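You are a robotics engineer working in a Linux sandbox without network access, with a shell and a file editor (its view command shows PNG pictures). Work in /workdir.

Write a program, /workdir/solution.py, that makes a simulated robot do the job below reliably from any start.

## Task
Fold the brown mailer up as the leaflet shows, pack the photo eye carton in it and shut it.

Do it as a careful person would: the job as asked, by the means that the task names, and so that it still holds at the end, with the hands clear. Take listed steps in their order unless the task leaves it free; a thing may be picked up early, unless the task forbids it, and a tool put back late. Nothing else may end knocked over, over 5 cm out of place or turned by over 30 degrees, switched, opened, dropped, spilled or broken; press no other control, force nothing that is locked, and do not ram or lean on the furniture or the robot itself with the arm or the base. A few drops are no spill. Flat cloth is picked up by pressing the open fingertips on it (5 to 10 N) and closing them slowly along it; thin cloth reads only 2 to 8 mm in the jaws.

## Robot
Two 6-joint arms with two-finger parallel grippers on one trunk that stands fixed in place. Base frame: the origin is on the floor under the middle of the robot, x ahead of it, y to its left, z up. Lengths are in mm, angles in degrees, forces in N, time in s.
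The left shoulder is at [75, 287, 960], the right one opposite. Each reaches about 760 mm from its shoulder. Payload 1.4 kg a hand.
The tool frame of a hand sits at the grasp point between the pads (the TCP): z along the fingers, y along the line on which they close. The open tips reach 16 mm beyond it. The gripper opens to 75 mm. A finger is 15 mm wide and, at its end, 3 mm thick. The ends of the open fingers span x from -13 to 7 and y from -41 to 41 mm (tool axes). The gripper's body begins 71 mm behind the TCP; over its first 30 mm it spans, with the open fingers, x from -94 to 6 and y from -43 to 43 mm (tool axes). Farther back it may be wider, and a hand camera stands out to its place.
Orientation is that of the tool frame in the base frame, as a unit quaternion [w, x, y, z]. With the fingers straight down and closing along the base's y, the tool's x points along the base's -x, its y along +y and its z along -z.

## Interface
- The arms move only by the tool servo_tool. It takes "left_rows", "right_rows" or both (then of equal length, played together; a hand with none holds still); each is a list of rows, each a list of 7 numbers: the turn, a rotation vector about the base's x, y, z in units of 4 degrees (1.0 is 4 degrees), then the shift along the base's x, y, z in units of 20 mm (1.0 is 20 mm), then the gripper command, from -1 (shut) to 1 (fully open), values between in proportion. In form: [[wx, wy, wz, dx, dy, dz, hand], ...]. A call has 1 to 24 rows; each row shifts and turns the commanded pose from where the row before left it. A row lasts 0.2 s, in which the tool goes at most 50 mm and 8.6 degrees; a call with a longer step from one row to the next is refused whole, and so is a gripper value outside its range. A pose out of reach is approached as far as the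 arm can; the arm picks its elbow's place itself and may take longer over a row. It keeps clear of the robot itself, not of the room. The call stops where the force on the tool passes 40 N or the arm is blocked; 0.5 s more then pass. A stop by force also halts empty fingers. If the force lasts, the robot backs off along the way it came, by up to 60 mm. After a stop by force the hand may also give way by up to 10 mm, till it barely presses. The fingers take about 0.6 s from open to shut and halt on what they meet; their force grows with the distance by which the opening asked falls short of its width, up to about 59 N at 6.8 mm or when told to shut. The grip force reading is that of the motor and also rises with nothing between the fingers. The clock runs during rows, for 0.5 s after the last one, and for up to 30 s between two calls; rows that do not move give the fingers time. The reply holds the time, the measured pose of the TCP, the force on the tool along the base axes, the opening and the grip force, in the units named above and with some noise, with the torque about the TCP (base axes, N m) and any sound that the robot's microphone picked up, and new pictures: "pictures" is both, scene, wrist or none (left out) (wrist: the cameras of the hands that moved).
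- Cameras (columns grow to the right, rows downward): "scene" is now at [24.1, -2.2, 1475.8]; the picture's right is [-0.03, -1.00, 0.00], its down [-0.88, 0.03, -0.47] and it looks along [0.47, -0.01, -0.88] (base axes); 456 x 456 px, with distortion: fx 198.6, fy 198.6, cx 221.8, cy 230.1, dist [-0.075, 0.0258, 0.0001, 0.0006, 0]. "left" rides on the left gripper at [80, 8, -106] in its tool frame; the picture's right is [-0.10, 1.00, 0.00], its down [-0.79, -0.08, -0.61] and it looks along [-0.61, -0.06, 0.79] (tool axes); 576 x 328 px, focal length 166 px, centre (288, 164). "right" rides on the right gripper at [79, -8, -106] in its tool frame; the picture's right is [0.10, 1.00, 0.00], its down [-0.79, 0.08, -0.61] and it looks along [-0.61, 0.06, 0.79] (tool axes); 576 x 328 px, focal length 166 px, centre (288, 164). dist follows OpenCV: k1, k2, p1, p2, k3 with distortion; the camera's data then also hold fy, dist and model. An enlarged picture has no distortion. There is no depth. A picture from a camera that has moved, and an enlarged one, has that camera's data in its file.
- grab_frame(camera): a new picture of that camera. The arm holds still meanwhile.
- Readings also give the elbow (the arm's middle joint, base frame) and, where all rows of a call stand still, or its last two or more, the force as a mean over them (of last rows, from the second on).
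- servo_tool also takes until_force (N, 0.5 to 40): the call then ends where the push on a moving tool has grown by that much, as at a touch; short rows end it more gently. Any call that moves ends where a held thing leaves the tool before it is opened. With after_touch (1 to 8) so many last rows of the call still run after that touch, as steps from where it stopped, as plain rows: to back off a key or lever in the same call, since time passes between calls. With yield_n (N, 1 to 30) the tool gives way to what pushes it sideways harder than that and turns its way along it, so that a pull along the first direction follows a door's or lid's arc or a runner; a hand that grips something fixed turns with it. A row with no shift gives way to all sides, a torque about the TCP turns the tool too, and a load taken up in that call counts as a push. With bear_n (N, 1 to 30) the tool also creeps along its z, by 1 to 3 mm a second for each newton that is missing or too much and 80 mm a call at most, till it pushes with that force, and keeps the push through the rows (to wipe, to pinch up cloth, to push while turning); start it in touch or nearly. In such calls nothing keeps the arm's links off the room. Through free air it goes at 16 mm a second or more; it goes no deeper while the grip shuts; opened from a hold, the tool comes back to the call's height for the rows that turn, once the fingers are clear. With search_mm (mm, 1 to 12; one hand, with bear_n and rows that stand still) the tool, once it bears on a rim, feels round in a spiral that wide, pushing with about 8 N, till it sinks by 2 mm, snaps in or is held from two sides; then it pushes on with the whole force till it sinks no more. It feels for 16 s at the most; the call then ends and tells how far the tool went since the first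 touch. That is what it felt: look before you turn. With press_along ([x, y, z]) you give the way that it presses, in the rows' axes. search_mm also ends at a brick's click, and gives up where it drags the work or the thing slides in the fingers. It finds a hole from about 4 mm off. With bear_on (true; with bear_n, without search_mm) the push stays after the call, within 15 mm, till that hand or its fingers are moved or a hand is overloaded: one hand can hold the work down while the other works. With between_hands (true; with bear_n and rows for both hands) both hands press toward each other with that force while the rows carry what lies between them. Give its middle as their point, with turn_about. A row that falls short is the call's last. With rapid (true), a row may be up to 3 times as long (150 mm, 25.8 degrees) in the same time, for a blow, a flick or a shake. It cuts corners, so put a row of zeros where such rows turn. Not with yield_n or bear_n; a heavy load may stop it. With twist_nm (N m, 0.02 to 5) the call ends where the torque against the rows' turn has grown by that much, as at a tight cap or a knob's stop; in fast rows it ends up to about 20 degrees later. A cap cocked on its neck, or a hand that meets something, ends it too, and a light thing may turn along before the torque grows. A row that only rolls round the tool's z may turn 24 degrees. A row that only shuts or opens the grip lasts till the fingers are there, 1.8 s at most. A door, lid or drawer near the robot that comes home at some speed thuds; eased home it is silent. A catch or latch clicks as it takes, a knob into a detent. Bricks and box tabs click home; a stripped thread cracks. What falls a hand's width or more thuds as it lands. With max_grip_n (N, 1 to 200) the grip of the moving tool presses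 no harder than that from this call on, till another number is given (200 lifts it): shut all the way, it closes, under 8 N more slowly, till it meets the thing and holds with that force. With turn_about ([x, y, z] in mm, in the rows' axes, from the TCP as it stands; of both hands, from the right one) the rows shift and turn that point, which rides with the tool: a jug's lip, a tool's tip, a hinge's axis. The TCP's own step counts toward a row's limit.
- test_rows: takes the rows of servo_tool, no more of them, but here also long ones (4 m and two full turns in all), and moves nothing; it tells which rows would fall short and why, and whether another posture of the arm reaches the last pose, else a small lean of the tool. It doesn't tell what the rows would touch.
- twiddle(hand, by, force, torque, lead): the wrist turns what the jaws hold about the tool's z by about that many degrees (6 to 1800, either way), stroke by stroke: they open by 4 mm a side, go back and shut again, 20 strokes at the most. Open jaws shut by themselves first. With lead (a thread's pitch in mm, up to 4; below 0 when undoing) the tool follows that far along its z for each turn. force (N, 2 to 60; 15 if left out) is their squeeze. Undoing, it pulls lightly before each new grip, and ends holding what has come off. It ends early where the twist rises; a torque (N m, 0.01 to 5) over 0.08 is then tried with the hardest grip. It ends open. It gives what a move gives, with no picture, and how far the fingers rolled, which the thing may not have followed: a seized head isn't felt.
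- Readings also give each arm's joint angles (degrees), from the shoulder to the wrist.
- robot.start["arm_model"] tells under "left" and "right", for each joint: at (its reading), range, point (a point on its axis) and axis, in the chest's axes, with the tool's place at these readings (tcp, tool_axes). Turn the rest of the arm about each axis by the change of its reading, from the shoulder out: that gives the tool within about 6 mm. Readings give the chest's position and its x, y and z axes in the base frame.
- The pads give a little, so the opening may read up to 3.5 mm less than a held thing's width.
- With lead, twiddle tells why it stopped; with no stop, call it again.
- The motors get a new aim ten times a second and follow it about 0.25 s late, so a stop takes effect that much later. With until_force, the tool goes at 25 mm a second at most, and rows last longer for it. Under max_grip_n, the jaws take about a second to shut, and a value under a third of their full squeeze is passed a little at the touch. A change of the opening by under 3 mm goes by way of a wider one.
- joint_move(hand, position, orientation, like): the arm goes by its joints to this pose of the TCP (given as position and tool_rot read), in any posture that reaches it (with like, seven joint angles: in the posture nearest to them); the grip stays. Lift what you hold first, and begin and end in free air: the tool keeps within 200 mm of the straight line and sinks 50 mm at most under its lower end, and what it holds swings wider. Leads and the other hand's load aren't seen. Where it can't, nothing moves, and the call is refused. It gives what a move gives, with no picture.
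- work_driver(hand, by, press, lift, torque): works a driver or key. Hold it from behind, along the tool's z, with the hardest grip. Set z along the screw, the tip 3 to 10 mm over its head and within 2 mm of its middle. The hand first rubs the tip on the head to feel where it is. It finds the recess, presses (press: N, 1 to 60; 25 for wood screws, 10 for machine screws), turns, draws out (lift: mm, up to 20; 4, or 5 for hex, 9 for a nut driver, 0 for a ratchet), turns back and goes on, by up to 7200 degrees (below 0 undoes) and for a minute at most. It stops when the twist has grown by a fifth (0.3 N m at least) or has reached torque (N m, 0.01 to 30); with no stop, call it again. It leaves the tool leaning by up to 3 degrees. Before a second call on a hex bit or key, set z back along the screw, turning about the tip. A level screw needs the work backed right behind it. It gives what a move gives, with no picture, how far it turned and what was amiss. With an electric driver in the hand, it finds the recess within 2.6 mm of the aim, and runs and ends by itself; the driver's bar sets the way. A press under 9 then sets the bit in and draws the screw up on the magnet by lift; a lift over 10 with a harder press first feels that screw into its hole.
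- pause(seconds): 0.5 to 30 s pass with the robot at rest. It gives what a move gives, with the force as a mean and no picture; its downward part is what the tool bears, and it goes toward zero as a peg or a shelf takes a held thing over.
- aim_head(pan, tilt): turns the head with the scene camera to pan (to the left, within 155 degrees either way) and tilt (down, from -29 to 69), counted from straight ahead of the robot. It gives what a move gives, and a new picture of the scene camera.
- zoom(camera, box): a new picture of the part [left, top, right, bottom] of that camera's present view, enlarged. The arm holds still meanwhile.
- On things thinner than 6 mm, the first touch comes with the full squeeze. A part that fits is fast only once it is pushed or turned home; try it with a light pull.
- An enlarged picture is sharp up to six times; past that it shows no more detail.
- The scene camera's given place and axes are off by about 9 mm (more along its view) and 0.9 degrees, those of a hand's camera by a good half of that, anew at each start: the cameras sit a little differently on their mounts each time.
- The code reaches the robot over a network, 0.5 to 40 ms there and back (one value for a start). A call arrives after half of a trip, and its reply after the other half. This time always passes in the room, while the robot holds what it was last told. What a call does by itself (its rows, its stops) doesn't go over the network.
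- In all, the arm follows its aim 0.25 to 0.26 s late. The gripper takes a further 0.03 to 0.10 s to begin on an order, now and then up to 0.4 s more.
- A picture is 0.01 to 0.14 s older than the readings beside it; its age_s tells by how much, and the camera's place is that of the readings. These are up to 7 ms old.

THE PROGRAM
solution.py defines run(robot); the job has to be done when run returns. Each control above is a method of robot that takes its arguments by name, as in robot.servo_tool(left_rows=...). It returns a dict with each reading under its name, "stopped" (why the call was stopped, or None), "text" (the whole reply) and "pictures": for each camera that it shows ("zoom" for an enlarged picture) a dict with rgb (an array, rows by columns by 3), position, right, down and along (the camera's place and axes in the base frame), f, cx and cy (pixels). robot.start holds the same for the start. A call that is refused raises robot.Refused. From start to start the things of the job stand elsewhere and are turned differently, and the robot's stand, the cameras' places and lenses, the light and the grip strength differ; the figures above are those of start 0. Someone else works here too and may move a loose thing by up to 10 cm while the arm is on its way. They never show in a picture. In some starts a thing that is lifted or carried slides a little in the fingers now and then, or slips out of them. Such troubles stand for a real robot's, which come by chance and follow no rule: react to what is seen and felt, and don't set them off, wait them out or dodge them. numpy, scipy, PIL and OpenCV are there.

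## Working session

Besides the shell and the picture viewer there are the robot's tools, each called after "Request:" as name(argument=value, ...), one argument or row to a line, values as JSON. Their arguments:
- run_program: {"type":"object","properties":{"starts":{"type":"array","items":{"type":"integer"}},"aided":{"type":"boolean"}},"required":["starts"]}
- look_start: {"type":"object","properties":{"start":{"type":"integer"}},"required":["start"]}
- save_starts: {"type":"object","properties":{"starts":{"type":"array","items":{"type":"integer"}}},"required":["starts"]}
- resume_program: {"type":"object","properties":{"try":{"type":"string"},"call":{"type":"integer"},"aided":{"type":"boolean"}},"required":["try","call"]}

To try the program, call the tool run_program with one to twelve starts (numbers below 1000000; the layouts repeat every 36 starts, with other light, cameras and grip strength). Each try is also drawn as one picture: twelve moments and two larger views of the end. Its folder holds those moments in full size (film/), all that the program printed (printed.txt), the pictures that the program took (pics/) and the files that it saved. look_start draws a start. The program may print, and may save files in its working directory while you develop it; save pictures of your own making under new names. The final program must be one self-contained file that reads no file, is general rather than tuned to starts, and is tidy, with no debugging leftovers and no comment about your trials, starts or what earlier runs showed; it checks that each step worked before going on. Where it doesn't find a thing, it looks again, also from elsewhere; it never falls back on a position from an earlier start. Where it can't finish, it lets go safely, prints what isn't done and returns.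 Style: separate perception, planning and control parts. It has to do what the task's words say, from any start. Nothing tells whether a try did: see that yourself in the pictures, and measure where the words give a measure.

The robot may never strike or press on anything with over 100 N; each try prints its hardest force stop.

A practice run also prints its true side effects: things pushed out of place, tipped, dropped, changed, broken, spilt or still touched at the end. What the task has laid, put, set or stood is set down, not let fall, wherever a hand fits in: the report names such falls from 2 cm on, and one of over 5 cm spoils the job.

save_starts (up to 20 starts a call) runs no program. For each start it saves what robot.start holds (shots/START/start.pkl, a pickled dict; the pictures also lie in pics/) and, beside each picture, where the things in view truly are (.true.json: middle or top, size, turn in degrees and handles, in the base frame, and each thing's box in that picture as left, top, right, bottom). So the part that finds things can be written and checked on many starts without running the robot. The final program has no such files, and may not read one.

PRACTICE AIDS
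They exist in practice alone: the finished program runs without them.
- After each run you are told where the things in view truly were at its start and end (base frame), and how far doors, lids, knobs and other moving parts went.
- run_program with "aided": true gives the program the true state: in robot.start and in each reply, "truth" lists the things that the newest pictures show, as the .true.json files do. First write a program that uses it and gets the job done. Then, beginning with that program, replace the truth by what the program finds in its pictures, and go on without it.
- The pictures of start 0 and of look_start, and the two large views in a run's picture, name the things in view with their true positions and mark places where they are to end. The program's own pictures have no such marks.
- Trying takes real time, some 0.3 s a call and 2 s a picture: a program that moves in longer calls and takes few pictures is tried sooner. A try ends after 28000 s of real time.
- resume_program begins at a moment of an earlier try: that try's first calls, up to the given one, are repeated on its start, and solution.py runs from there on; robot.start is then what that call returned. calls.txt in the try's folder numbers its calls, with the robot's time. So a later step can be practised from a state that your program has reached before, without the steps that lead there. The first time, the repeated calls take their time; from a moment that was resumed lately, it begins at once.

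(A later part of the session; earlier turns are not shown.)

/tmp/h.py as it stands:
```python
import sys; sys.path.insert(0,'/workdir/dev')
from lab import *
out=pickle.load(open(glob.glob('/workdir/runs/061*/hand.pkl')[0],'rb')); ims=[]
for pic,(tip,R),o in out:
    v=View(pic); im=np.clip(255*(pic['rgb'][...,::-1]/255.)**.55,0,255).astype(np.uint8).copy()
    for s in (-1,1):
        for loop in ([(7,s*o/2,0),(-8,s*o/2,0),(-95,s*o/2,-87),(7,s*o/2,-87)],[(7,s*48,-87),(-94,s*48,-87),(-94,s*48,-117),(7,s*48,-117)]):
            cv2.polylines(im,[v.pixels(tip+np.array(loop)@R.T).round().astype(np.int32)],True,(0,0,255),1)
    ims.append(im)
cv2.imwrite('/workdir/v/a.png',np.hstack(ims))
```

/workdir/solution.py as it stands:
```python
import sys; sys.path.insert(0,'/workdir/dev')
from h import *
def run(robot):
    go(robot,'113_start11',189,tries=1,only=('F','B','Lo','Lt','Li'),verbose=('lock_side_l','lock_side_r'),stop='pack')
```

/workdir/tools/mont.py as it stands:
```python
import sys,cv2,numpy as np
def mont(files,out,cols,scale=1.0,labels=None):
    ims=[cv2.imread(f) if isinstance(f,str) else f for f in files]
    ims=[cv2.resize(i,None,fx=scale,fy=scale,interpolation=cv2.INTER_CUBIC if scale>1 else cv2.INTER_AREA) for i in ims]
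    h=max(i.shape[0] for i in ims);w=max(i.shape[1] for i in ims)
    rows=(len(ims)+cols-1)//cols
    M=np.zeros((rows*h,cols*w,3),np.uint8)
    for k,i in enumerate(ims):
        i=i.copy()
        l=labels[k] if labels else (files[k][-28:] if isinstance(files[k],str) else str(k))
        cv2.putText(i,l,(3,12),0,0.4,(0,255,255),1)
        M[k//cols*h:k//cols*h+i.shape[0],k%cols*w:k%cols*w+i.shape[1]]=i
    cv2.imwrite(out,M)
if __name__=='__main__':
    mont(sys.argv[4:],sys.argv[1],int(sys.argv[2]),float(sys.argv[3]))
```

```bash
cd /workdir; cat src/f_places.py; cat show.sh last.sh build.py
```

```text
# ----------------------------------------------------------------------- planning: the places

STAND = 150.0    # no part of a low arm may come nearer to the robot's stand
AMPLE = 2.0      # margins count in units of what is needed; more than this is no better
OVERHANG = 25
DRAG_SPOTS = [(x * s, y) for s in (1, -1) for x, y in ((60, -25), (60, 25), (120, 30), (120, -30), (178, 0), (55, 135), (55, 190))]
PARK = {'left': Goal(vec(230, 480, 930), axes(-EZ, -EX), 0, NO_FORCE),
        'right': Goal(vec(250, -450, 930), axes(-EZ, -EX), 0, NO_FORCE)}
WALLS_UP = {'back': 88, 'front': 90}
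Stage = namedtuple('Stage', 'angles rests strokes')


def side_angles(hand, locked=True):
    """The creases of a side when it is locked, or when it has been rolled in and has sprung open."""
    return {f'{hand} {name}': 90 if locked else angle
            for name, angle in (('front ear', 81), ('back ear', 81), ('outer', 50), ('top', 43), ('inner', 62))}


def stages():
    """For each part of the work: the mailer's shape, the points that must lie on the table, the strokes."""
    def side(hand):
        holder, grip = OTHER[hand], HOLD_GRIP[OTHER[hand]]
        strokes = chain([stroke(holder, front_grip(grip, 90, 8))], fold_ears(hand), roll_box(holder, grip),
                        raise_side(hand), stand_lid_up(hand), bend_side_in(hand), roll_side_in(hand),
                        squeeze_side(hand, 12), rub_side_down(hand, 18), leave_side(hand))
        if hand == 'left':
            strokes = chain(strokes, leave_front(holder, grip), take_front(hand, HOLD_GRIP[hand], 90))
        return Stage({**WALLS_UP, **(side_angles('left') if hand == 'right' else {})},
                     [(SIGN[holder] * (grip.x + 12), -66, 0)] + [(SIGN[hand] * x, -50, 0) for x in (110, 160)], strokes)

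    floor = [(x, y, 0) for x in (-102, 102) for y in (-65, 65)]
    grip, lid, across = SCOOP_GRIP, {'back': 87, 'lid': 0}, on_lid(60, 74, 20, 50, 0)
    walls = chain(pitch_floor(grip), push_back_over(grip, 30), crush_back(grip, vec(68, 27, 38)), push_front_over(grip),
                  crush_front(vec(80, -27, 37)), take_front('right', HOLD_GRIP['right'], 86))
    shutting = chain(leave_front('left', HOLD_GRIP['left']), hold_wall('right'), bend_wing('left', lid),
                     crush_wing('left', lid), hold_wall('left'), bend_wing('right', lid), crush_wing('right', lid),
                     bend_flap('right', lid), lower_lid('right', 0, 53), enter_flap('right', across),
                     press_lid('right', on_lid(71, 74, 31, 50, 0)))
    return {'scoop': Stage({}, [], scoop_front()), 'walls': Stage({}, floor, walls), 'left': side('left'),
            'right': side('right'),
            'lid': Stage({**WALLS_UP, **side_angles('left'), **side_angles('right')},
                         [(x, -56, 0) for x in (-93, 93)], shutting)}


def moments(strokes):
    """Each goal of the strokes as (hand, goal, the other hand's goal at that time)."""
    now = {}
    for item in strokes:
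        now.update({hand: goals[-1] for hand, goals in item.paths.items()})
        for hand, goals in item.paths.items():
            yield from ((hand, goal, now.get(OTHER[hand]) if goal is goals[-1] else None) for goal in goals)


def best_option(options, checks, margin):
    """Of rows (most margin, cost, option), the one whose least margin less its cost is the greatest."""
    best, choice, checks = -np.inf, None, list(checks)
    for most, cost, option in sorted(options, key=lambda row: row[1] - row[0]):
        if most - cost <= best:
            break
        for index, check in enumerate(checks):
            most = min(most, margin(option, check))
            if most - cost <= best + 0.03:
                checks.insert(0, checks.pop(index))
                break
        else:
            best, choice = most - cost, (option, most)
    if choice is None:
        raise Failure('there is no room on the table')
    return choice


class Planner:
    """Chooses where and how to work, so that the arms reach and nothing else is touched."""

    def __init__(self, arms, edge, leaflet, others):
        self.arms, self.edge, self.leaflet, self.others = arms, edge, leaflet, others
        self.stages = {name: stage._replace(strokes=list(stage.strokes)) for name, stage in stages().items()}

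    def room(self, points, cartons=()):
        """How far these points are from the leaflet, the other things and these cartons."""
        gaps = [sin(36) * (points[..., 2] - TABLE) - cos(36) * self.leaflet.beyond(points)]
        return np.min(gaps + [carton.gap(points) for carton in (*self.others, *cartons)], 0)

    def balls(self, hand, goal):
        """The balls of an arm at a goal, and its margin to its joints' limits and to the stand."""
        arm = self.arms[hand]
        q, limit = arm.readings(goal.tip, goal.rot)
        centres, radii = arm.spheres(q + arm.errors[:6])
        lead = q + arm.give(q, arm.bearable(q, goal.force)) if goal.force.any() else q
        aimed = arm.spheres(lead)[0] if goal.force.any() else centres - arm.errors[12:15]
        stand = (np.maximum(aimed[:, 0] - STAND, aimed[:, 2] - 910) - radii).min()
        limit = min(limit, (lead - Arm.LOW).min(), (Arm.HIGH - lead).min())
        return centres + arm.errors[12:15], radii, min(limit / 12, stand / 20)

    def margin(self, hand, goal, other=None, cartons=()):
        centres, radii, margin = self.balls(hand, goal)
        margin = min(margin, (self.room(centres, cartons) - radii).min() / 15 + 0.5)
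        if other is not None:
            others, sizes, _ = self.balls(OTHER[hand], other)
            gap = (np.linalg.norm(centres[:, None] - others, axis=2) - radii[:, None] - sizes).min()
            margin = min(margin, (gap + 30) / 15)
        return margin

    def place_for(self, name, near, cartons):
        """The best place of the mailer for a stage, and its margin."""
        stage, normal, options = self.stages[name], self.edge.normal, []
        outline = card_points(stage.angles, RIM[RIM[:, 5] < 0][::3])
        for yaw in bearing(normal) - 90 + np.arange(-56, 17, 6):
            rot = turn(EZ, yaw)
            if stage.rests:
                depths = -(stage.rests @ rot.T @ normal).min() + np.arange(0, 170, 18)
            else:
                depths = [-OVERHANG - rot @ vec(SCOOP_GRIP.x, -109.3, 0) @ normal]
            for depth, x in product(depths, np.arange(290, 480, 12)):
                place = Place(x, (self.edge.offset + depth - x * normal[0]) / normal[1], yaw)
                room = self.room(place.world(outline), cartons).min()
                cost = np.linalg.norm((place.values() - near.values()) * vec(1, 1, 2)) / 600
                options.append((min(room / 14, AMPLE), cost, place))

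        def margin(place, check):
            hand, goal, other = check
            return self.margin(hand, to_world(goal, place, hand), other and to_world(other, place, OTHER[hand]), cartons)

        return best_option(options, moments(stage.strokes), margin)

    def places(self, start, cartons):
        """A place for each stage, and the least margin of all."""
        places, least = {}, AMPLE
        for name in self.stages:
            start, margin = self.place_for(name, start, cartons)
            places[name], least = start, min(least, margin)
        return places, least

    def route(self, outline, start, end, cartons=(), hand=None, hold=None):
        """Places by which a thing with this outline slides from start to end without meeting the others."""
        def way(via):
            corners = [start, Place(*via, start.yaw), Place(*via, end.yaw), end] if via else [start, end]
            return [start] + [between(a, b, s) for a, b in zip(corners, corners[1:]) for s in np.arange(1, 7) / 6]

        def merit(via):
            places = way(via)
            room = [self.room(place.world(outline), cartons).min() for place in places]
            steps = np.diff([place.origin for place in places], axis=0)
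            reach = min(self.margin(hand, to_world(hold, place, hand)) for place in places[::6]) if hand else AMPLE
            return (min(*room, 15, 30 * reach) + 0.1 * np.minimum(room, 15).mean()
                    - 0.02 * np.linalg.norm(steps, axis=1).sum() - bool(via))

        vias = [between(start, end, 0.5).origin + vec(x, y, 0) for x, y in product(range(-90, 91, 30), repeat=2)]
        return way(max([None] + [tuple(via[:2]) for via in vias if self.edge.beyond(via) > 70], key=merit))

    def pressing(self, hand, route, spot, opening, cartons=(), force=7):
        """The goals of a hand that presses on a spot of a sliding thing, and their margin."""
        def goal(lean, index):
            outward = turn(EZ, lean[1]) @ unit((tips[index] - self.arms[hand].shoulder) * LEVEL)
            rot = axes(outward * sin(lean[0]) - EZ * cos(lean[0]), -outward)
            way = unit(tips[min(index + 1, len(tips) - 1)] - tips[max(index - 1, 0)])
            return Goal(tips[index] + 7 * sin(lean[0]) * EZ, rot, opening, load(force * (0.65 * way - EZ)))

        def margin(lean, check):
            return self.margin(hand, moved(goal(lean, check[0]), 0, 0, check[1]), cartons=cartons)

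        tips = [place.world(spot) for place in route]
        options = [(AMPLE, lean[0] / 60 + abs(lean[1]) / 200, lean) for lean in product((8, 18, 28, 38), (0, -25, 25))]
        checks = [(index, 0) for index in range(0, len(route), 3)] + [(0, 80), (len(route) - 1, 80)]
        lean, least = best_option(options, checks, margin)
        return [goal(lean, index) for index in range(len(route))], least

    def drag_blank(self, route, cartons):
        """The paths of both hands as they press on two spots of the blank that lie well apart."""
        def margin(paths, index):
            return self.margin('right', paths['right'][index], paths['left'][index]) - 0.5

        spots = [(x, y, 2 * HALF) for x, y in DRAG_SPOTS if self.edge.beyond(route[-1].world((x, y, 0))) > 20]
        options = []
        for (left, a), (right, b) in product(*([self.pressing(hand, route, spot, 0, cartons) for spot in spots] for hand in HANDS)):
            apart = np.array([one.tip - other.tip for one, other in zip(left, right)])
            options.append((min(a, b, np.linalg.norm(apart[0]) / 60 - 2, apart[:, 1].min() / 60),
                            left[0].rot[2, 2] + right[0].rot[2, 2], dict(left=left, right=right)))
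        return best_option(options, range(0, len(route), 3), margin)[0]

    def lookouts(self, hand, place):
        """Varied poses from which a hand's camera sees the flat blank."""
        shoulder, middle = self.arms[hand].shoulder, place.world((0, 20, 0))
        middle[0] = max(middle[0], 370)
        outward = unit((middle - shoulder) * LEVEL)
        aside, reach = np.cross(EZ, outward), (middle - shoulder) @ outward
        for out, side, roll, farther, across, height in (
                (30, 0, 0, 0, 0, 120), (12, 25, 70, -40, -50, 70), (45, 0, 85, 30, 60, 70),
                (12, -25, -70, -40, 50, 70), (45, 0, -85, 30, -60, 70), (10, 0, 0, -30, 0, 50)):
            rot = axes(outward * sin(out) / cos(out) + aside * sin(side) / cos(side) - EZ, -outward) @ turn(EZ, roll)
            radius = np.clip(reach + farther, 330, 460 if out < 20 else 560)
            goal = Goal(middle + outward * (radius - reach) + aside * across + EZ * height, rot, 0, NO_FORCE)
            goals = [moved(goal, shift, 0, 0) for shift in (0, 30, 60)]
            yield from [goal for goal in goals if self.margin(hand, goal) > 0.5][:1]

    def spare_spot(self, carton, outlines, reach=520):
        """The nearest place for the carton that is clear of these points and easy to reach."""
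        def merit(place):
            trial = carton._replace(place=place)
            corners = trial.corners()
            room = min(trial.gap(outlines).min(), self.room(corners).min(), self.edge.beyond(corners).min())
            beyond = np.linalg.norm((place.origin - shoulder) * LEVEL) - reach
            return (5 * min(room - 28, 0) - np.linalg.norm(place.origin - carton.place.origin) - 1.5 * max(beyond, 0)
                    - 0.3 * abs(wrap(outward - place.yaw, 180)))

        shoulder = self.arms['right'].shoulder
        outward = bearing(carton.place.origin - shoulder)
        yaws = carton.place.yaw + np.clip(wrap(outward - carton.place.yaw, 180), -50, 50) * vec(1, 0.5, 0)
        return max((Place(*(carton.place.origin[:2] + shift), yaw)
                    for shift in product(range(-160, 161, 20), repeat=2) for yaw in yaws), key=merit)

    def loaded_margin(self, goal, points):
        """The margin of the right arm where it also has to stay off these points and the table."""
        centres, radii, _ = self.balls('right', goal)
        gaps = np.minimum(cdist(centres, points).min(1), centres[:, 2] - TABLE + 8) - radii
        return min(self.margin('right', goal), gaps.min() / 12, hand_gap(goal, points[points[:, 2] > TABLE + 5]).min() / 5)

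    def transfer(self, carton, mailer):
        """The goals at which the carton is gripped and set down in the tray, and their margin."""
        def goals(option):
            flip, tilt, roll, shift, end = option
            rot = turn(EZ, flip) @ leaning(tilt, roll, 0)
            hold = vec(shift, 0, max(carton.size[2] - 18, 8))
            grip = Goal(carton.place.world(hold), carton.place.rot @ rot, min(carton.size[1] + 24, 75), NO_FORCE)
            packed = Place(*mailer.place.world((12, -roll / 2, 0))[:2], mailer.place.yaw + end + flip)
            return grip, Goal(packed.world(hold + 3.5 * EZ), packed.rot @ rot, carton.size[1] + 10, NO_FORCE)

        def margin(option, check):
            share, height = check
            goal = raised(partway(*goals(option), share), height)
            return self.loaded_margin(goal, (card, yielding)[share]) if share in (0, 1) else self.margin('right', goal)

        card, yielding = mailer.points(), mailer.bent({'lid': mailer.angle('lid') - 15}).points()
        options = [(1.2, abs(roll) / 30 + abs(tilt) / 300 + abs(shift) / 60
                    + abs(wrap(mailer.place.yaw + end + flip - carton.place.yaw)) / 600, (flip, tilt, roll, shift, end))
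                   for flip, tilt, roll, shift, end in product((0, 180), range(-42, 43, 6), (0, -6, 6), (0, -18, 18), (0, 180))]
        option, least = best_option(options, [*product((0, 1), (0, 60)), *product((0.25, 0.5, 0.75), [40])], margin)
        return *goals(option), least

    def carrying(self, grip, drop, mailer):
        """The goal by which the carton comes to the side of the tray, and the margin of that way."""
        def way(spot):
            own = to_own(drop, mailer.place, 'right')
            goals = moved(own, *spot, 40), way_into_tray(own)[0]
            return [raised(grip, 35)] + [to_world(goal, mailer.place, 'right') for goal in goals]

        def margin(spot, check):
            goal = partway(*way(spot)[check[0]:check[0] + 2], check[1])
            return min(self.loaded_margin(goal, card), (cdist([goal.tip], card).min() - 50) / 12)

        card = mailer.points()
        vias = {spot: way(spot)[1] for spot in product((180, 210, 240, 270, 300), (-70, -25, 20, 60, 100, 140))}
        options = [(1.5, np.linalg.norm(via.tip - grip.tip) / 500 + max(40 - self.edge.beyond(via.tip), 0) / 100, spot)
                   for spot, via in vias.items()]
        spot, least = best_option(options, product((0, 1), np.arange(1, 9) / 8), margin)
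        return vias[spot], least
#!/bin/bash
cd /workdir; D=$(./last.sh); tail -${1:-60} $D/log.txt | cut -c1-${W:-200}; tail -5 $D/printed.txt | cut -c1-200
F=$(ls $D/pics/*zoom.png 2>/dev/null | tail -${4:-12}); [ -n "$F" ] && python3 tools/mont.py v/a.png ${2:-4} ${3:-0.75} $F; true
#!/bin/bash
ls -d /workdir/runs/* | tail -${1:-1} | head -1
import glob,sys
src=''.join(open(f).read() for f in sorted(glob.glob('/workdir/src/[a-z]_*.py')))
open('/workdir/dev/sol.py','w').write(src)
if len(sys.argv)>1: open('/workdir/solution.py','w').write(src)
print(len(src.split('\n')),'lines')
```

```bash
cd /workdir; ls runs | tail -12; cat runs/116*/log.txt | cut -c1-170; cat solution.py
```

```text
110_start6
111_start11
111_start13
111_start2
111_start5
111_start6
111_start9
112_start11
113_start11
114_start11
115_start11
116_start11
== #189 lock_side_l t0
 #190 r [-23.3 -53.9 139. ] e [-6.9  2.6 -0.3] 2d o2.4 g57 
 #191 r [ 63.4 -58.7  26.1] e [ 0.6 -0.9  0.2] 2d o2.1 g57 
#192 look lock_side 0.97 err[0.4 0.9]-0.1 mv[ 1. -1.]-2 Lo18/?
 #194 l [218.8   9.   13.9] e [ 0.8  1.  -1.1] 1d o0.0 g44 
 #195 l [181.5   4.6  38.6] e [ 1.5 -3.4 -1.4] 0d o0.0 g44 
 #196 l [99.1 -3.7 96.3] e [ 1.1 -3.7  0.8] 1d o0.0 g44 
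 #197 l [108.8  69.4  89.7] e [ 5.2 -3.9 -3.3] 2d o74.6 g0 
 #198 l [108.4  10.3  91.7] e [ 4.8  5.  -1.2] 2d o74.7 g0 
 #199 l [102.2 -17.9  92.1] e [ 5.2 -1.9 -2.9] 2d o0.2 g40 
 #200 l [ 72.1 -16.7  72.3] e [11.2 -0.7  0.8] 2d o0.2 g40 
 #201 l [ 72.2 -15.6  54.5] e [ 0.2 -5.6 -3.5] 0d o50.2 g0 
 #202 l [ 76.2 -13.9  29.7] e [-0.3 -7.9  1.7] 1d o40.7 g0 
 #203 l [ 81.  -12.5  23.8] e [-0.5 -6.5  3.8] 1d o31.5 g1 
 #204 l [89.6 -9.7 26. ] e [-0.9 -3.7 -0.7] 0d o9.5 g19 
 #205 l [ 90.8 -12.5  19.2] e [ 0.3 -6.5  1.2] 1d o9.6 g20 
 #206 l [ 91.3 -11.9   7.5] e [ 3.8 -5.9 -4.5] 1d o18.4 g0 
   #207 ! heard: click, click
 #207 l [90.8 -6.5  9.6] e [ 0.3 -0.5 -0.8] 1d o9.5 g32 
 #208 l [90.7 -9.3  5.5] e [ 0.2 -3.3  3.9] 1d o9.3 g30 
 #209 l [92.  -7.3  9.5] e [ 4.5 -1.3 -2.5] 1d o19.2 g0 
 #210 l [201.8 -10.9 122.4] e [ 1.8 -0.9 -2.6] 2d o35.5 g0 
#211 look lock_side 0.88 err[0.  0.9]-0.0 mv[ 1. -0.]0 B86/85 LF89/90 LB90/? Lo89/90
== #211 tuck_ears_r t65
#215 look pinch_front 0.98 err[0.2 1.5]0.0 mv[-0. -2.]0 
#222 look pinch_front 0.94 err[-0.3  1. ]-0.2 mv[ 0. -2.]-0 F89/89
#226 look bring 0.77 err[-0.7  2.1]-0.2 mv[ 0. -3.]0 F87/90
#240 look tuck_ears 0.82 err[-0.7  1.8]-0.1 mv[ 1. -2.]0 B85/84 RF80/80 RB89/?
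== #240 lock_side_r t128
 #241 l [-29.  -57.3 125.7] e [-4.2 -0.8 -0.7] 2d o2.2 g57 
 #242 l [ 45.6 -65.3  25.3] e [-1.9 -7.6  0.6] 2d o2.2 g57 
#243 look lock_side 0.81 err[-1.1  2.4]0.3 mv[ 2. -7.]1 Ro19/?
 #246 r [217.6   7.1  15.7] e [-0.4 -0.9  0.7] 1d o0.1 g44 
 #247 r [182.    6.7  35.3] e [ 2.  -1.3 -4.7] 1d o0.1 g44 
 #248 r [97.  -3.1 94.7] e [-1.  -3.1 -0.8] 1d o0.1 g43 
 #249 r [115.5  67.   84. ] e [11.9 -6.3 -9. ] 5d o75.0 g0 
 #250 r [108.4  11.9  91.3] e [ 4.9  6.5 -1.7] 1d o75.1 g1 
 #251 r [ 99.3 -16.6  93.6] e [ 2.3 -0.6 -1.4] 2d o0.3 g42 
 #252 r [77.  -5.  74.7] e [16.2 11.   3.2] 4d o0.3 g42 
 #253 r [77.2 -7.7 55.6] e [ 5.2  2.3 -2.4] 1d o50.5 g0 
 #254 r [71.2 -6.7 31.9] e [-5.3 -0.7  3.9] 1d o40.8 g0 
 #255 r [74.  -5.2 26.5] e [-7.5  0.8  6.5] 2d o32.9 g1 
 #256 r [86.3 -6.4 28.7] e [-4.2 -0.4 -0.8] 1d o9.5 g27 
 #257 r [87.5 -8.8 25.6] e [-3.  -2.8  4.9] 1d o9.5 g26 
 #258 r [ 89.9 -10.2   6.6] e [ 2.4 -4.2 -5.4] 1d o19.2 g0 
   #259 ! heard: click, click
 #259 r [87.5 -8.7  8.7] e [-3.  -2.7 -0.9] 1d o9.6 g29 
 #260 r [88.3 -9.9  7.7] e [-2.2 -3.9  7. ] 0d o9.4 g27 
 #261 r [ 89.5 -11.4   8.2] e [ 2.  -5.4 -3.8] 1d o19.1 g0 
 #262 r [199.5  -7.8 123.9] e [-0.5  2.2 -1.1] 2d o35.2 g0 
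#263 look lock_side 0.83 err[-1.   2.1]-0.3 mv[-2.  0.]0 B89/89 RF90/90 RB90/? Ro89/?
== #263 halted
calls 263 real 193s cpu 8s sim 478s
import sys; sys.path.insert(0,'/workdir/dev')
from h import *
def run(robot):
    go(robot,'113_start11',189,tries=1,only=('F','B','Lo','Lt','Li'),verbose=('lock_side_l','lock_side_r'),stop='pack')
```

```bash
cd /workdir; cat src/b_card.py | sed -n 1,164p
```

```text
# ---------------------------------------------------------------------------- model: the card
# The mailer's frame lies under the middle of its floor: x to its right, y toward its lid.

HALF = 1.5
Panel = namedtuple('Panel', 'parent hinge outward outline')


def mirrored(outline):
    return [(-x, y) for x, y in outline[::-1]]


def flipped(outline):
    return [(x, -y) for x, y in outline[::-1]]


def cut_pattern():
    """The panels of the flat blank, each with the crease that joins it to its parent."""
    def whole(half):
        return half + mirrored(half)

    def band(half):
        return half + flipped(half)

    panels = {
        'floor': Panel(None, (0, 0), (0, 1), whole([(93, -56.5), (93, 56.5)])),
        'front': Panel('floor', (0, -56.5), (0, -1), whole(
            [(0.01, -98.3), (5.5, -99.8), (9.5, -103.8), (11, -109.3), (90, -109.3), (90, -56.5)])),
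        'back': Panel('floor', (0, 56.5), (0, 1), whole([(90, 56.5), (90, 109.4)])),
        'lid': Panel('back', (0, 109.4), (0, 1), whole([(82.4, 109.4), (82.4, 218.7)])),
        'flap': Panel('lid', (0, 218.7), (0, 1), whole(
            [(77.2, 218.7), (77.2, 243), (74.5, 254), (66.5, 262.2), (56, 265)]))}
    ear = [(90, 59.5), (138.3, 59.5), (142.3, 63.5), (142.3, 91.3), (117, 105.3), (90, 107.3)]
    wing = [(82.4, 112.3), (89, 113.3), (96, 117.3), (104, 124), (112, 133.5), (119, 144.5),
            (125.8, 158), (125.8, 196.3), (82.4, 211.8)]
    outer = band([(93, -56.5), (99, -57.8), (146, -57.8)])
    top = band([(146, -53.6), (153, -53.4)])
    inner = band([(153, -53.4), (204, -50.6), (204, -39.5), (206.7, -38), (206.7, -21), (204, -19.5)])
    for side in HANDS:
        for name, parent, x, outline in (
                ('front ear', 'front', 90, flipped(ear)), ('back ear', 'back', 90, ear),
                ('wing', 'lid', 82.4, wing), ('outer', 'floor', 93, outer),
                ('top', side + ' outer', 146, top), ('inner', side + ' top', 153, inner)):
            panels[f'{side} {name}'] = Panel(parent, (x * SIGN[side], 0), (SIGN[side], 0),
                                             outline if side == 'right' else mirrored(outline))
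    return panels


PANELS = cut_pattern()
NAMES = list(PANELS)
SLOTS = [[(s * x, t * y) for x, y in ((84.5, 17.8), (89, 17.8), (89, 41.3), (84.5, 41.3))]
         for s in (1, -1) for t in (1, -1)]


def panel_poses(angles):
    """For each panel (rot, shift), which take its flat mid-plane points to the mailer's frame."""
    poses = {'floor': (np.eye(3), vec(0, 0, HALF))}
    for name in NAMES[1:]:
        panel = PANELS[name]
        rot, shift = poses[panel.parent]
        fold = turn((panel.outward[1], -panel.outward[0], 0), angles.get(name, 0.0))
        hinge = vec(*panel.hinge, 0)
        poses[name] = rot @ fold, shift + rot @ (hinge - fold @ hinge)
    return poses


def hangs_on(name, other):
    """Whether a panel moves with the crease of the other."""
    return name is not None and (name == other or hangs_on(PANELS[name].parent, other))


def crease_length(name):
    panel = PANELS[name]
    ends = [p for p in np.array(panel.outline) if abs((p - panel.hinge) @ panel.outward) < 0.1]
    return np.ptp(np.array(ends) @ vec(panel.outward[1], panel.outward[0]))


def rest_angle(peak):
    """The angle to which a crease springs back once it has been folded this far."""
    return 0.6 * max(peak - 18, 0)


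def crease_moment(name, angle, peak=0):
    """The moment in N mm that holds a crease at this angle."""
    return 0.009 * crease_length(name) * (angle - rest_angle(max(peak, angle)))


def rim_samples(step=4.0):
    """Rows of (panel, x, y, outward x, outward y, joined panel or -1) along all outlines."""
    outlines = [np.array(PANELS[name].outline, np.float32) for name in NAMES]
    loops = [(i, loop, 1) for i, loop in enumerate(outlines)]
    loops += [(0, np.array(slot, np.float32), -1) for slot in SLOTS]
    rows = []
    for index, loop, sense in loops:
        sense *= np.sign(cv2.contourArea(loop, True))
        for a, b in zip(loop, np.roll(loop, -1, 0)):
            length = np.linalg.norm(b - a)
            if length < 5:
                continue
            along = (b - a) / length
            outward = sense * vec(along[1], -along[0])
            count = max(1, int((length - 2) / step))
            for share in (np.arange(count) + 0.5) / count:
                point = a + along * (1 + share * (length - 2))
                probe = tuple(map(float, point + 0.5 * outward))
                joined = [i for i, other in enumerate(outlines)
                          if i != index and cv2.pointPolygonTest(other, probe, False) > 0]
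                rows.append((index, *point, *outward, joined[0] if joined else -1))
    return np.array(rows)


RIM = rim_samples()


def card_grid(step=9.0):
    """Rows of (panel, x, y) that cover the blank."""
    rows = [RIM[::2, :3]]
    for index, name in enumerate(NAMES):
        outline = np.array(PANELS[name].outline, np.float32)
        (x0, y0), (x1, y1) = outline.min(0), outline.max(0)
        rows.append([(index, x, y) for x in np.arange(x0 + 3.5, x1, step) for y in np.arange(y0 + 3.5, y1, step)
                     if cv2.pointPolygonTest(outline, (float(x), float(y)), False) > 0])
    return np.vstack(rows)


GRID = card_grid()


def card_points(angles, rows=GRID, lift=0.0):
    """Where these rows of (panel, x, y) lie in the mailer's frame."""
    poses = panel_poses(angles)
    rots, shifts = (np.array([poses[name][k] for name in NAMES]) for k in (0, 1))
    index = rows[:, 0].astype(int)
    return np.einsum('kij,kj->ki', rots[index], np.c_[rows[:, 1:3], np.zeros(len(rows)) + lift]) + shifts[index]


class Mailer(namedtuple('Mailer', 'place angles')):
    """Where the mailer lies and how far each of its creases is folded."""

    def points(self, rows=GRID, lift=0.0):
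        return self.place.world(card_points(self.angles, rows, lift))

    def bent(self, angles):
        return Mailer(self.place, {**self.angles, **angles})

    def angle(self, name):
        return self.angles.get(name, 0.0)


class Carton(namedtuple('Carton', 'place size floor', defaults=(0.0,))):
    """A block that stands at this height over the table."""
    SIZES = (95, 48, 26), (95, 26, 48)

    def shell(self, counts=(9, 6, 3)):
        shares = product(*(np.linspace(-0.5, 0.5, count) for count in counts))
        return self.place.world((np.array(list(shares)) + 0.5 * EZ) * self.size + self.floor * EZ)

    def corners(self):
        return self.shell((2, 2, 2))

    def gap(self, points):
        outside = np.abs(self.place.local(points) - EZ * (self.floor + self.size[2] / 2)) - vec(*self.size) / 2
        return np.linalg.norm(np.maximum(outside, 0), axis=-1) + np.minimum(outside.max(-1), 0)
```

```bash
cd /workdir; tail -42 runs/115*/log.txt | cut -c1-190; echo; tail -25 runs/111_start6/log.txt | cut -c1-190
```

```text
== #330 fold_wing_l t287
#331 look lean_on 0.96 err[-0.1  2.1]-0.1 mv[ 0. -2.]0 
#340 look lean_on 0.95 err[-0.5  2.1]-0.0 mv[ 1. -2.]0 
#341 look fold_wing 0.97 err[-0.5  2. ]-0.0 mv[ 0. -2.]0 Lw-0/?
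#362 look fold_wing 0.95 err[-0.4  1.9]-0.3 mv[ 0. -1.]-0 Lw91/90
== #362 fold_wing_r t339
#366 look lean_on 0.95 err[-0.4  2.1]-0.3 mv[ 0. -2.]0 
#374 look lean_on 0.92 err[-0.4  2.1]-0.3 mv[ 0. -2.]0 
#375 look fold_wing 0.93 err[-0.4  2.1]-0.2 mv[ 0. -2.]0 Rw1/?
#400 look fold_wing 0.17 0.13 0.27 0.44 err[-10.9   5.2]2.0 mv[-1. -3.]1 Lo96/90 Rw77/71
== #400 fold_flap t407
#412 look fold_flap 0.53 0.68 err[-0.2  2.3]-0.3 mv[ 9. -5.]-1 B100/87 lid-0/2 flap-10/55
Trouble in the step "fold the flap": the flap is not creased.
#416 look attempt 0.62 err[0.2 1.9]-0.5 mv[ 0. -2.]0 
#420 look lean_on 0.57 0.54 0.55 0.54 err[0.3 1.9]-0.5 mv[-0. -2.]0 
#431 look lean_on 0.56 0.57 0.58 0.62 err[0.3 2.2]-0.3 mv[-0. -2.]0 B100/87 flap-10/55
#444 look fold_flap 0.92 err[-0.1  2. ]-0.2 mv[-0. -6.]-2 B85/84 lid2/3 flap63/63
== #444 shut_lid t511
   #468 ! stopped in row 2 (right hand): the held thing left the tool; the commanded pose is now the
   #471 ! stopped in row 1 (right hand): the held thing left the tool; the commanded pose is now the
   #473 ! stopped in row 1 (right hand): the held thing left the tool; the commanded pose is now the
   #475 ! stopped in row 1 (right hand): the held thing left the tool; the commanded pose is now the
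   #526 ! stopped in row 4 (right hand): the held thing left the tool; the commanded pose is now the
#534 look shut_lid -0.80 0.01 0.88 err[-1.5  2.1]0.0 mv[ -6. -39.]-16 B92/? lid5/? flap89/62 Rw76/69
Trouble in the step "shut the lid": the lid does not stay shut.
#536 look attempt 0.87 err[-1.5  2.1]-0.0 mv[ 1. -2.]-0 flap89/62 Rw76/69
#537 look lean_on 0.87 err[-1.5  2.1]-0.0 mv[ 2. -2.]0 flap89/62 Rw76/69
#545 look lean_on 0.77 err[-1.2  2. ]-0.1 mv[ 1. -2.]0 flap89/62 Rw76/69
   #569 ! stopped in row 1 (right hand): the held thing left the tool; the commanded pose is now the
   #575 ! stopped in row 1 (right hand): the held thing left the tool; the commanded pose is now the
   #576 ! stopped in row 1 (right hand): the held thing left the tool; the commanded pose is now the
   #580 ! stopped in row 2 (right hand): the held thing left the tool; the commanded pose is now the
   #584 ! stopped in row 1 (right hand): the held thing left the tool; the commanded pose is now the
   #585 ! stopped in row 2 (right hand): the held thing left the tool; the commanded pose is now the
   #586 ! stopped in row 2 (right hand): the held thing left the tool; the commanded pose is now the
   #595 ! right hand out of reach, approached as far as the arm can: row 1 (row 1: the arm would mee
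Trouble in the step "shut the lid": the arm was stopped: it came too near to the robot.
   #596 ! right hand out of reach, approached as far as the arm can: row 4 (row 4: the arm would mee
   #597 ! right hand out of reach, approached as far as the arm can: row 4 (row 4: the arm would mee
   #598 ! right hand out of reach, approached as far as the arm can: row 4 (row 4: the arm would mee
GAVE UP shut the lid Li=97 Ro=89 Rt=96 Ri=84 F=89 RF=90 Lo=90 Lt=82 B=92 lid=27 Lw=89 LF=90 LB=90 RB=90 flap=95 Rw=68
calls 600 real 691s cpu 42s sim 954s

#341 look pack 0.81 err[-0.9  1.2]-0.2 mv[-1. -0.]-0 
#342 carton carton_is_packed [391. 105.  91.] 48 2.2 err[-0.3 -2.8]6 z16 tilt0
== #342 fold_wing_l t583
#343 look lean_on 0.83 err[-1.1  1.1]-0.2 mv[ 1. -1.]0 
#351 look lean_on 0.79 err[-0.6  0.5]-0.2 mv[ 1. -1.]0 
#352 look fold_wing 0.71 err[-0.6  0.6]-0.2 mv[ 1. -1.]0 Lw-0/?
#372 look fold_wing 0.71 err[-0.7  0.5]-0.2 mv[0. 1.]-0 Lw91/90
== #372 fold_wing_r t623
#376 look lean_on 0.78 err[-0.7  0.7]-0.3 mv[ 0. -1.]0 
#384 look lean_on 0.79 err[-0.9  1. ]-0.3 mv[ 1. -1.]0 
#385 look fold_wing 0.81 err[-0.9  0.9]-0.3 mv[ 1. -1.]0 Rw0/?
#406 look fold_wing 0.87 err[-1.1  0.7]-0.1 mv[ 1. -1.]1 Rw86/90
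== #406 fold_flap t667
   #408 ! right hand out of reach, approached as far as the arm can: row 7 (row 7: the arm can't tak
#423 look fold_flap 0.34 0.50 0.62 err[ -0.9 -17.2]0.1 mv[ 0. -2.]-0 F115/89 flap77/57
== #423 shut_lid t697
#485 look shut_lid 0.36 0.59 0.71 err[-1.  1.]-0.0 mv[ 1. 13.]2 F95/88 B92/? lid51/51 flap92/45
Trouble in the step "shut the lid": the lid does not stay shut.
#487 look attempt 0.68 err[-1.   1.1]-0.0 mv[ 1. -1.]0 F95/88 flap92/45
#488 look lean_on 0.65 err[-1.   1.2]-0.0 mv[ 1. -1.]0 F95/88 flap92/45
#496 look lean_on 0.61 err[-1.1  1.1]-0.0 mv[ 1. -1.]0 F95/88 flap92/45
#548 look shut_lid 0.76 err[-1.1  1. ]-0.2 mv[ 1. -1.]1 F95/88 B91/? lid52/52 flap92/45
Trouble in the step "shut the lid": the lid does not stay shut.
GAVE UP shut the lid B=90 lid=52 flap=45 Lw=90 Rw=90 LB=90 Lo=90 Lt=82 Ro=90 Rt=81 F=88 LF=90 RF=90 RB=90 Li=97 Ri=98
calls 548 real 808s cpu 65s sim 919s
```

```bash
cd /workdir; sed -n 150,354p src/d_see.py
```

```text
        along = unit(view.pixels(points + 0.5 * np.cross(EZ, outward), change) - pixels)
        normals = view.pixels(points + 0.5 * outward, change) - pixels
        normals = unit(normals - along * (normals * along).sum(1, keepdims=True))
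        offset, found = card_ends(view, pixels, normals, reach)
        found &= view.depth(points) > 30
        if found.sum() < 40:
            return None

        def misfit(values):
            return ((view.pixels(points, values) - pixels) * normals).sum(1)[found] - offset[found]

        for _ in range(3):
            change, information = robust_step(misfit, change, 0, spread, reach / 4, 0.25 if reach < 5 else 0.05)
    if (np.abs(misfit(change)) < 0.7).sum() < 110:
        return None
    view.nudge(change)
    return change, np.linalg.inv(information)


def card_faces(mailer):
    """The outlines of both faces of all panels, in the base frame."""
    poses = panel_poses(mailer.angles)
    return [mailer.place.world(np.c_[panel.outline, np.full(len(panel.outline), lift)] @ poses[name][0].T
                               + poses[name][1]) for name, panel in PANELS.items() for lift in (-HALF, HALF)]


def search_mailer(view, mailer, reach, turns, cell=4.0):
    """The place within reach at which the mailer's shadow from the camera fits the brown best."""
    half, wide = 72, 72 + int(reach / cell)
    steps = np.arange(-wide, wide + 1) * cell
    chart = np.stack([*np.meshgrid(steps, steps), np.zeros((len(steps),) * 2)], -1) + mailer.place.origin
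    pixels = view.pixels(chart)
    brown = sample(view.brown, pixels) * view.inside(pixels)
    plain = sample(~(view.brown | view.hidden | grown(view.yellow, 15)), pixels) * view.inside(pixels)
    best = -np.inf, mailer.place
    for yaw in mailer.place.yaw + turns:
        trial = mailer._replace(place=Place(*mailer.place.origin[:2], yaw))
        shadow = painted((2 * half + 1,) * 2, [(view.cast(face) - trial.place.origin)[:, :2] / cell + half
                                               for face in card_faces(trial)])
        score = cv2.matchTemplate((brown - plain).astype(np.float32), shadow.astype(np.float32), cv2.TM_CCORR)
        _, top, _, (column, row) = cv2.minMaxLoc(score)
        if top > best[0]:
            best = top, Place(*chart[row + half, column + half, :2], yaw)
    return mailer._replace(place=best[1])


def card_edges(view, mailer, rim=RIM):
    """The rim of each panel as the camera sees it: rows of RIM, their lifts, pixels and normals."""
    middle = view.pixels(mailer.points(rim))
    along = unit(view.pixels(mailer.points(rim[:, :3] + rim[:, [5, 4, 3]] * vec(0, -0.5, 0.5))) - middle)
    normals = along[:, ::-1] * vec(1, -1)
    outward = view.pixels(mailer.points(rim[:, :3] + rim[:, [5, 3, 4]] * vec(0, 1, 1))) - middle
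    normals *= np.where((outward * normals).sum(1) < 0, -1, 1)[:, None]
    lifts = np.where(((view.pixels(mailer.points(rim, HALF)) - middle) * normals).sum(1) < 0, -HALF, HALF)
    pixels = view.pixels(mailer.points(rim, lifts))
    seen = view.inside(pixels) & (sample(view.hidden, pixels) < 0.5)
    return rim[seen], lifts[seen], pixels[seen], normals[seen]


def silhouette(view, mailer):
    return painted(view.light.shape, [view.pixels(face) for face in card_faces(mailer)])


def fit_mailer(view, mailer, spreads):
    """Refine the place and the named angles by the edges; gives the mailer and the share of its outline that fits."""
    names = list(spreads)
    start = np.r_[mailer.place.values(), [mailer.angles.get(name, 0) for name in names]]
    values, spread = start, vec(8, 8, 5, *spreads.values())

    def posed(values):
        return Mailer(Place(*values[:3]), {**mailer.angles, **dict(zip(names, values[3:]))})

    for reach in (36, 26, 18, 12, 7, 4, 2.5):
        trial = posed(values)
        rows, lifts, pixels, normals = card_edges(view, trial)
        if len(rows) < 20:
            return mailer, 0.0
        outer = sample(silhouette(view, trial), pixels + 1.8 * normals) < 0.3
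        inner = ~outer & (rows[:, 5] < 0) & unshaded(view, trial, trial.points(rows, lifts))
        (offset, found), (inner_offset, inner_found) = (ends(view, pixels, normals, reach) for ends in (card_ends, shade_ends))
        offset, found = np.where(outer, offset, inner_offset), outer & found | inner & inner_found

        def misfit(values):
            shift = view.pixels(posed(values).points(rows[found], lifts[found])) - pixels[found]
            return (shift * normals[found]).sum(1) - offset[found]

        for _ in range(2):
            values, _ = robust_step(misfit, values, start, spread, reach / 3, np.where(outer, 0.15, 0.05)[found])
    return posed(values), (np.abs(misfit(values)) < 1.5)[outer[found]].sum() / max(outer.sum(), 30)


def unshaded(view, mailer, points):
    """Which of these points no panel hides from the camera."""
    eye, points, seen = mailer.place.local(view.position), mailer.place.local(points), np.ones(len(points), bool)
    for index, (rot, shift) in enumerate(panel_poses(mailer.angles).values()):
        start, ends = (eye - shift) @ rot, (points - shift) @ rot
        share = start[2] / (start[2] - ends[:, 2] + 1e-9)
        cells = np.clip(start[:2] + share[:, None] * (ends - start)[:, :2] + 280, 0, 559).astype(int)
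        seen &= (share < 0) | (share > 0.998) | (PANEL_CHART[cells[:, 1], cells[:, 0]] != index)
    return seen


PANEL_CHART = sum((index + 1) * ndimage.binary_erosion(painted((560, 560), [np.array(panel.outline) + 280]))
                  for index, panel in enumerate(PANELS.values())) - 1


def card_evidence(view):
    """1 where card is seen, -1 where there is plainly none."""
    return view.brown * 1.0 - ~(view.brown | view.hidden | grown(view.yellow, 15))


def scan_crease(view, mailer, name):
    """The mailer with one crease at the angle at which the outline and the shading of the card fit best."""
    evidence, shade = card_evidence(view), np.log(cv2.GaussianBlur(view.light, (0, 0), 1.2) + 0.05)
    moving = [index for index, other in enumerate(NAMES) if hangs_on(other, name)]

    def merit(trial):
        rows, lifts, pixels, normals = card_edges(view, trial, RIM[np.isin(RIM[:, 0], moving)])
        area = evidence[silhouette(view, trial)].sum()
        if len(rows) == 0:
            return area
        seen = unshaded(view, trial, trial.points(rows, lifts))
        step = np.abs(sample(shade, pixels + 2.5 * normals) - sample(shade, pixels - 2.5 * normals))
        return area + 24 * (np.minimum(step / 0.15, 1) - 0.45)[seen].sum()

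    return max((mailer.bent({name: angle}) for angle in np.arange(*CREASE_SCAN[name.split()[-1]], 5.0)), key=merit)


CREASE_SCAN = {'ear': (-60, 115), 'outer': (0, 100), 'wing': (0, 130), 'flap': (-10, 110), 'lid': (-30, 95),
               'back': (0, 140), 'front': (0, 140)}


def measure_mailer(view, mailer, changed, doubtful):
    """Scan the doubtful creases and fit the whole; gives the mailer and how well it fits, 1 at best."""
    spreads = {name: 8.0 if name in (*changed, *doubtful) else 2.5
               for name in ('back', 'lid', 'front', *mailer.angles, *doubtful)}
    for again in (False, True):
        scanned = mailer
        for name in doubtful:
            scanned = scan_crease(view, scanned, name)
        if again and all(abs(scanned.angle(name) - mailer.angle(name)) < 5 for name in doubtful):
            break
        mailer, share = fit_mailer(view, scanned, spreads)
    cover = silhouette(view, mailer)
    wrong = shrunk(card_evidence(view) * np.where(cover, -1, 1) > 0, 5) & grown(cover, 45)
    return mailer, share - 4 * wrong.sum() / max(cover.sum(), 1)


def table_chart(view, middle, normal, across, along):
    """Points of the table in rows across a normal, and their pixels."""
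    points = middle + across[:, None, None] * normal + along[:, None] * np.cross(normal, EZ)
    return points, view.pixels(points)


def find_edge(view, place):
    """The table's near edge, where its bright top ends above its dark side."""
    covered = grown(view.brown | view.yellow | shrunk(view.hidden, 25), 7)
    middle, across, best = place.origin + vec(70, -70, 0), np.arange(-340.0, -40), (0, None)
    for angle in np.arange(15, 76, 0.5):
        normal = vec(cos(angle), sin(angle), 0)
        _, pixels = table_chart(view, middle, normal, across, np.arange(-260, 261, 4))
        light, clear = sample(view.light, pixels), (sample(covered, pixels) < 0.1) & view.inside(pixels)
        score = (np.minimum(light[4:] - light[:-4], 0.2) * (clear[4:] & clear[:-4])).sum(1)
        if score.max() > best[0]:
            best = score.max(), Line(normal, normal @ middle + across[2 + score.argmax()])
    return best[1] if best[0] > 2 else None


def find_leaflet(view, mailer, edge):
    """The foot of the leaflet, a little before the nearest row of its brown drawings."""
    middle = mailer.place.origin - edge.normal * edge.beyond(mailer.place.origin)
    points, pixels = table_chart(view, middle, edge.normal, np.arange(300, 620, 4), np.arange(-450, 450, 4))
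    blank = grown(silhouette(view, mailer), 11)
    drawn = points[(sample(shrunk(view.brown & ~blank, 3), pixels) > 0.5) & view.inside(pixels)]
    if len(drawn) < 60:
        return Line(edge.normal, edge.offset + 420)

    def spread(normal):
        depths = drawn @ normal
        return np.minimum(depths - np.percentile(depths, 1), 60).mean()

    normal = min((turn(EZ, angle) @ edge.normal for angle in range(-24, 25, 2)), key=spread)
    return Line(normal, np.percentile(drawn @ normal, 1) - 38)


def find_carton(view, mask, floor=0.0):
    """The carton whose colour is marked, and by how many mm its outline misses that of the colour."""
    scale = (view.position[2] - TABLE) / view.focal[0]
    labels, count = ndimage.label(grown(mask, 2 * int(9 / scale) + 1))
    areas = ndimage.sum(mask, labels, range(count + 1))
    if areas.max() * scale**2 < 250:
        return None, np.inf
    spots = np.argwhere(mask & (labels == areas.argmax()))[:, ::-1].astype(float)
    ground = view.ground(spots, TABLE + floor + 17)[:, :2].astype(np.float32)
    (x, y), (length, width), yaw = cv2.minAreaRect(ground)
    ways = np.array([cos(np.arange(0, 360, 10)), sin(np.arange(0, 360, 10))])
    extents, fits = (spots @ ways).max(0) + 0.8, []
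    for size in Carton.SIZES:
        def misfit(values):
            corners = view.pixels(Carton(Place(*values), size, floor).corners())
            return ((corners @ ways).max(0) - extents) * scale

        fit = least_squares(misfit, (x, y, yaw + 90 * (width > length)), loss='soft_l1')
        fits.append((Carton(Place(*fit.x), size, floor), np.sqrt(np.mean(misfit(fit.x) ** 2))))
    return min(fits, key=lambda fit: fit[1])
```

```bash
cd /workdir; ls runs/111_start6/film | tail -3; ls runs/111_start6/pics | tail -4; F=$(ls runs/111_start6/pics/*zoom.png | tail -2); python3 tools/mont.py v/a.png 2 1.0 $F
```

```text
09_646s.png
10_842s.png
11_919s.png
545_zoom.json
545_zoom.png
598_zoom.json
598_zoom.png
```

View /workdir/v/a.png

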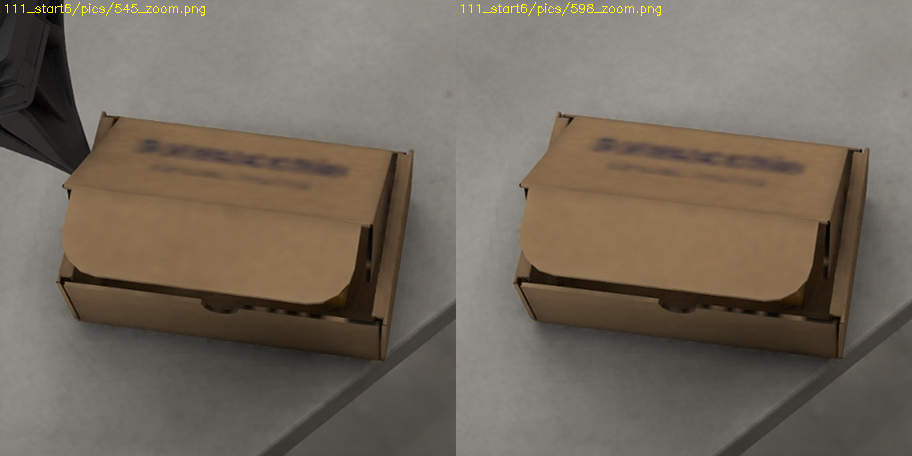

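```bash
cd /workdir; ls runs/111_start9; grep -h -i "leant\|forearm" -r runs/111_start*/*.txt runs/115*/*.txt | cut -c1-400 | head -8; grep -n -A12 "pack t" runs/111_start9/log.txt | cut -c1-200; cat src/c_arm.py | sed -n 1,60p
```

```text
calls.txt
film
film.png
log.txt
looks.pkl
pics
printed.txt
solution.py
state0.pkl
state128.pkl
state145.pkl
state169.pkl
state196.pkl
state225.pkl
state253.pkl
state284.pkl
state318.pkl
state347.pkl
state378.pkl
state395.pkl
state50.pkl
state59.pkl
state6.pkl
   #322 ! the right forearm leant on something, up to 5 N
   #356 ! the right forearm leant on something, up to 10 N
   #313 ! the right forearm leant on something, up to 6 N
   #314 ! the right forearm leant on something, up to 7 N
   #324 ! the right forearm leant on something, up to 4 N
   #325 ! the right forearm leant on something, up to 5 N
44:== #284 pack t556
45-#288 look bring 0.80 err[-0.2 -0.3]0.0 mv[ 1. -0.]0 F89/90
46-#292 look pack 0.89 err[ 0.1 -0.6]0.1 mv[-0.  0.]-0 
47-#293 carton carton_is_packed None None inf 
48-#294 carton find_carton [ 585. -285.   21.] 26 0.5 err[0.3 1.4]-0 z13 tilt0
49-transfer 1.2 back [ 0.2 -0.   1. ] x [ 1.  -0.  -0.2]
50-#299 carton reach_carton [ 587. -281.   22.] 26 1.1 err[-2.5 -1.7]0 z13 tilt0
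51-#306 look pack 0.88 err[-0.3 -0.4]-0.0 mv[0. 0.]0 
52-   #313 ! the right forearm leant on something, up to 6 N
53-   #314 ! the right forearm leant on something, up to 7 N
54-#317 look pack 0.79 err[-0.1 -0.8]0.2 mv[ 2. -1.]0 
55-#318 carton carton_is_packed [380.  66.  92.] 48 1.6 err[ 0.7 -2.3]2 z16 tilt0
56-== #318 fold_wing_l t593


# ---------------------------------------------------------------------------- model: the arms
# An arm's pose is that of its tip: the point midway between the ends of its fingers.

TIP = vec(0, 0, 16)
NO_FORCE = np.zeros(6)
Sighting = namedtuple('Sighting', 'joints lead mount position rot weight')


class Arm:
    """Kinematics of one arm, and the errors between what its motors read and where it truly is."""
    LOW = vec(-148, -88, 2, -88, 2, -118)
    HIGH = vec(173, 118, 175, 88, 178, 118)
    LINKS = np.array([[20, 0, 0], [0, 0, 264], [-60, 0, 245], [0, 0, 74], [0, 0, 0], [44, 0, 182.3]])
    CENTRES = np.array([[0, 0, 0], [0, 0, 132], [-54, 0, 122], [0, 0, 55], [0, 0, 35], [0, 0, 90]])
    MASSES = vec(0.15, 1.47, 0.98, 0.47, 0.4, 0.8)
    STIFFNESS = vec(80, 80, 80, 10, 10, 10)            # N m per radian
    FRICTION = vec(0.37, 0.47, 0.4, 0.62, 0.65, 0.62)  # lead of the command that starts an unloaded joint
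    BINDING = vec(0.086, 0.086, 0.086, 0.38, 0.38, 0.38)  # and its growth for each N m of load
    SAG = vec(0, 0.039, 0.084, 0.254, 0.579, 0)        # degrees per N m of weight
    PLAY = vec(0.175, 0.071, 0.031, 0.05, 0.104, 0.062)
    # Balls that cover the arm: link, middle in the link's frame, radius.
    BALLS = np.array([
        (1, 0, 0, 130, 45), (1, 0, 0, 200, 45), (2, 0, 0, 0, 60), (2, -55, 0, 40, 52), (2, -60, 0, 100, 42),
        (2, -60, 0, 150, 40), (2, -60, 0, 200, 38), (2, -60, 0, 245, 38), (3, -42, 0, 28, 34), (3, -45, 0, 74, 33),
        (3, -72, 0, 74, 37), (4, 0, 0, -12, 35), (4, 0, 0, 25, 32), (4, 0, 0, 55, 33),
        *[(5, x, y, 95, 26) for x in (-30, 0, 30) for y in (-27, 27)], (5, 12, 0, 130, 32), (5, 36, 0, 160, 16),
        (5, 55, 0, 45, 12), (5, 90, 0, 50, 12), (5, 126, 0, 55, 24)])
    # Unknown at the start: joint offsets, camera shift and turn, shoulder shift and turn.
    USUAL = vec(*[0] * 16, -0.75, 0)
    SPREAD = vec(0.5, 0.5, 0.5, 2.5, 2, 1.5, 4, 4, 4, 0.5, 0.5, 0.5, 16, 14, 8, 0.3, 0.4, 1)

    def __init__(self, hand, shoulder):
        self.sign, self.shoulder = SIGN[hand], np.asarray(shoulder, float)
        self.errors, self.sightings = self.USUAL.copy(), []

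    def links(self, q):
        """Each joint's point and axis and each link's orientation, then the tip."""
        s, point, rot = self.sign, self.shoulder, np.eye(3)
        points, spins, rots = [], [], []
        for axis, angle, link in zip((s * EZ, EY, EY, EY, s * EX, s * EZ), q - vec(0, 0, 0, 0, 90, 0),
                                     self.LINKS):
            points.append(point)
            spins.append(rot @ axis)
            rot = rot @ turn(axis, angle)
            rots.append(rot)
            point = point + rot @ link
        return np.array(points), np.array(spins), np.array(rots), point

    def forward(self, q):
        _, _, rots, tip = self.links(q)
        return tip, rots[-1]

    def spheres(self, q):
        points, _, rots, _ = self.links(q)
        link = self.BALLS[:, 0]
        return points[link] + np.einsum('kij,kj->ki', rots[link], self.BALLS[:, 1:4]), self.BALLS[:, 4]

    def inverse(self, tip, rot):
```

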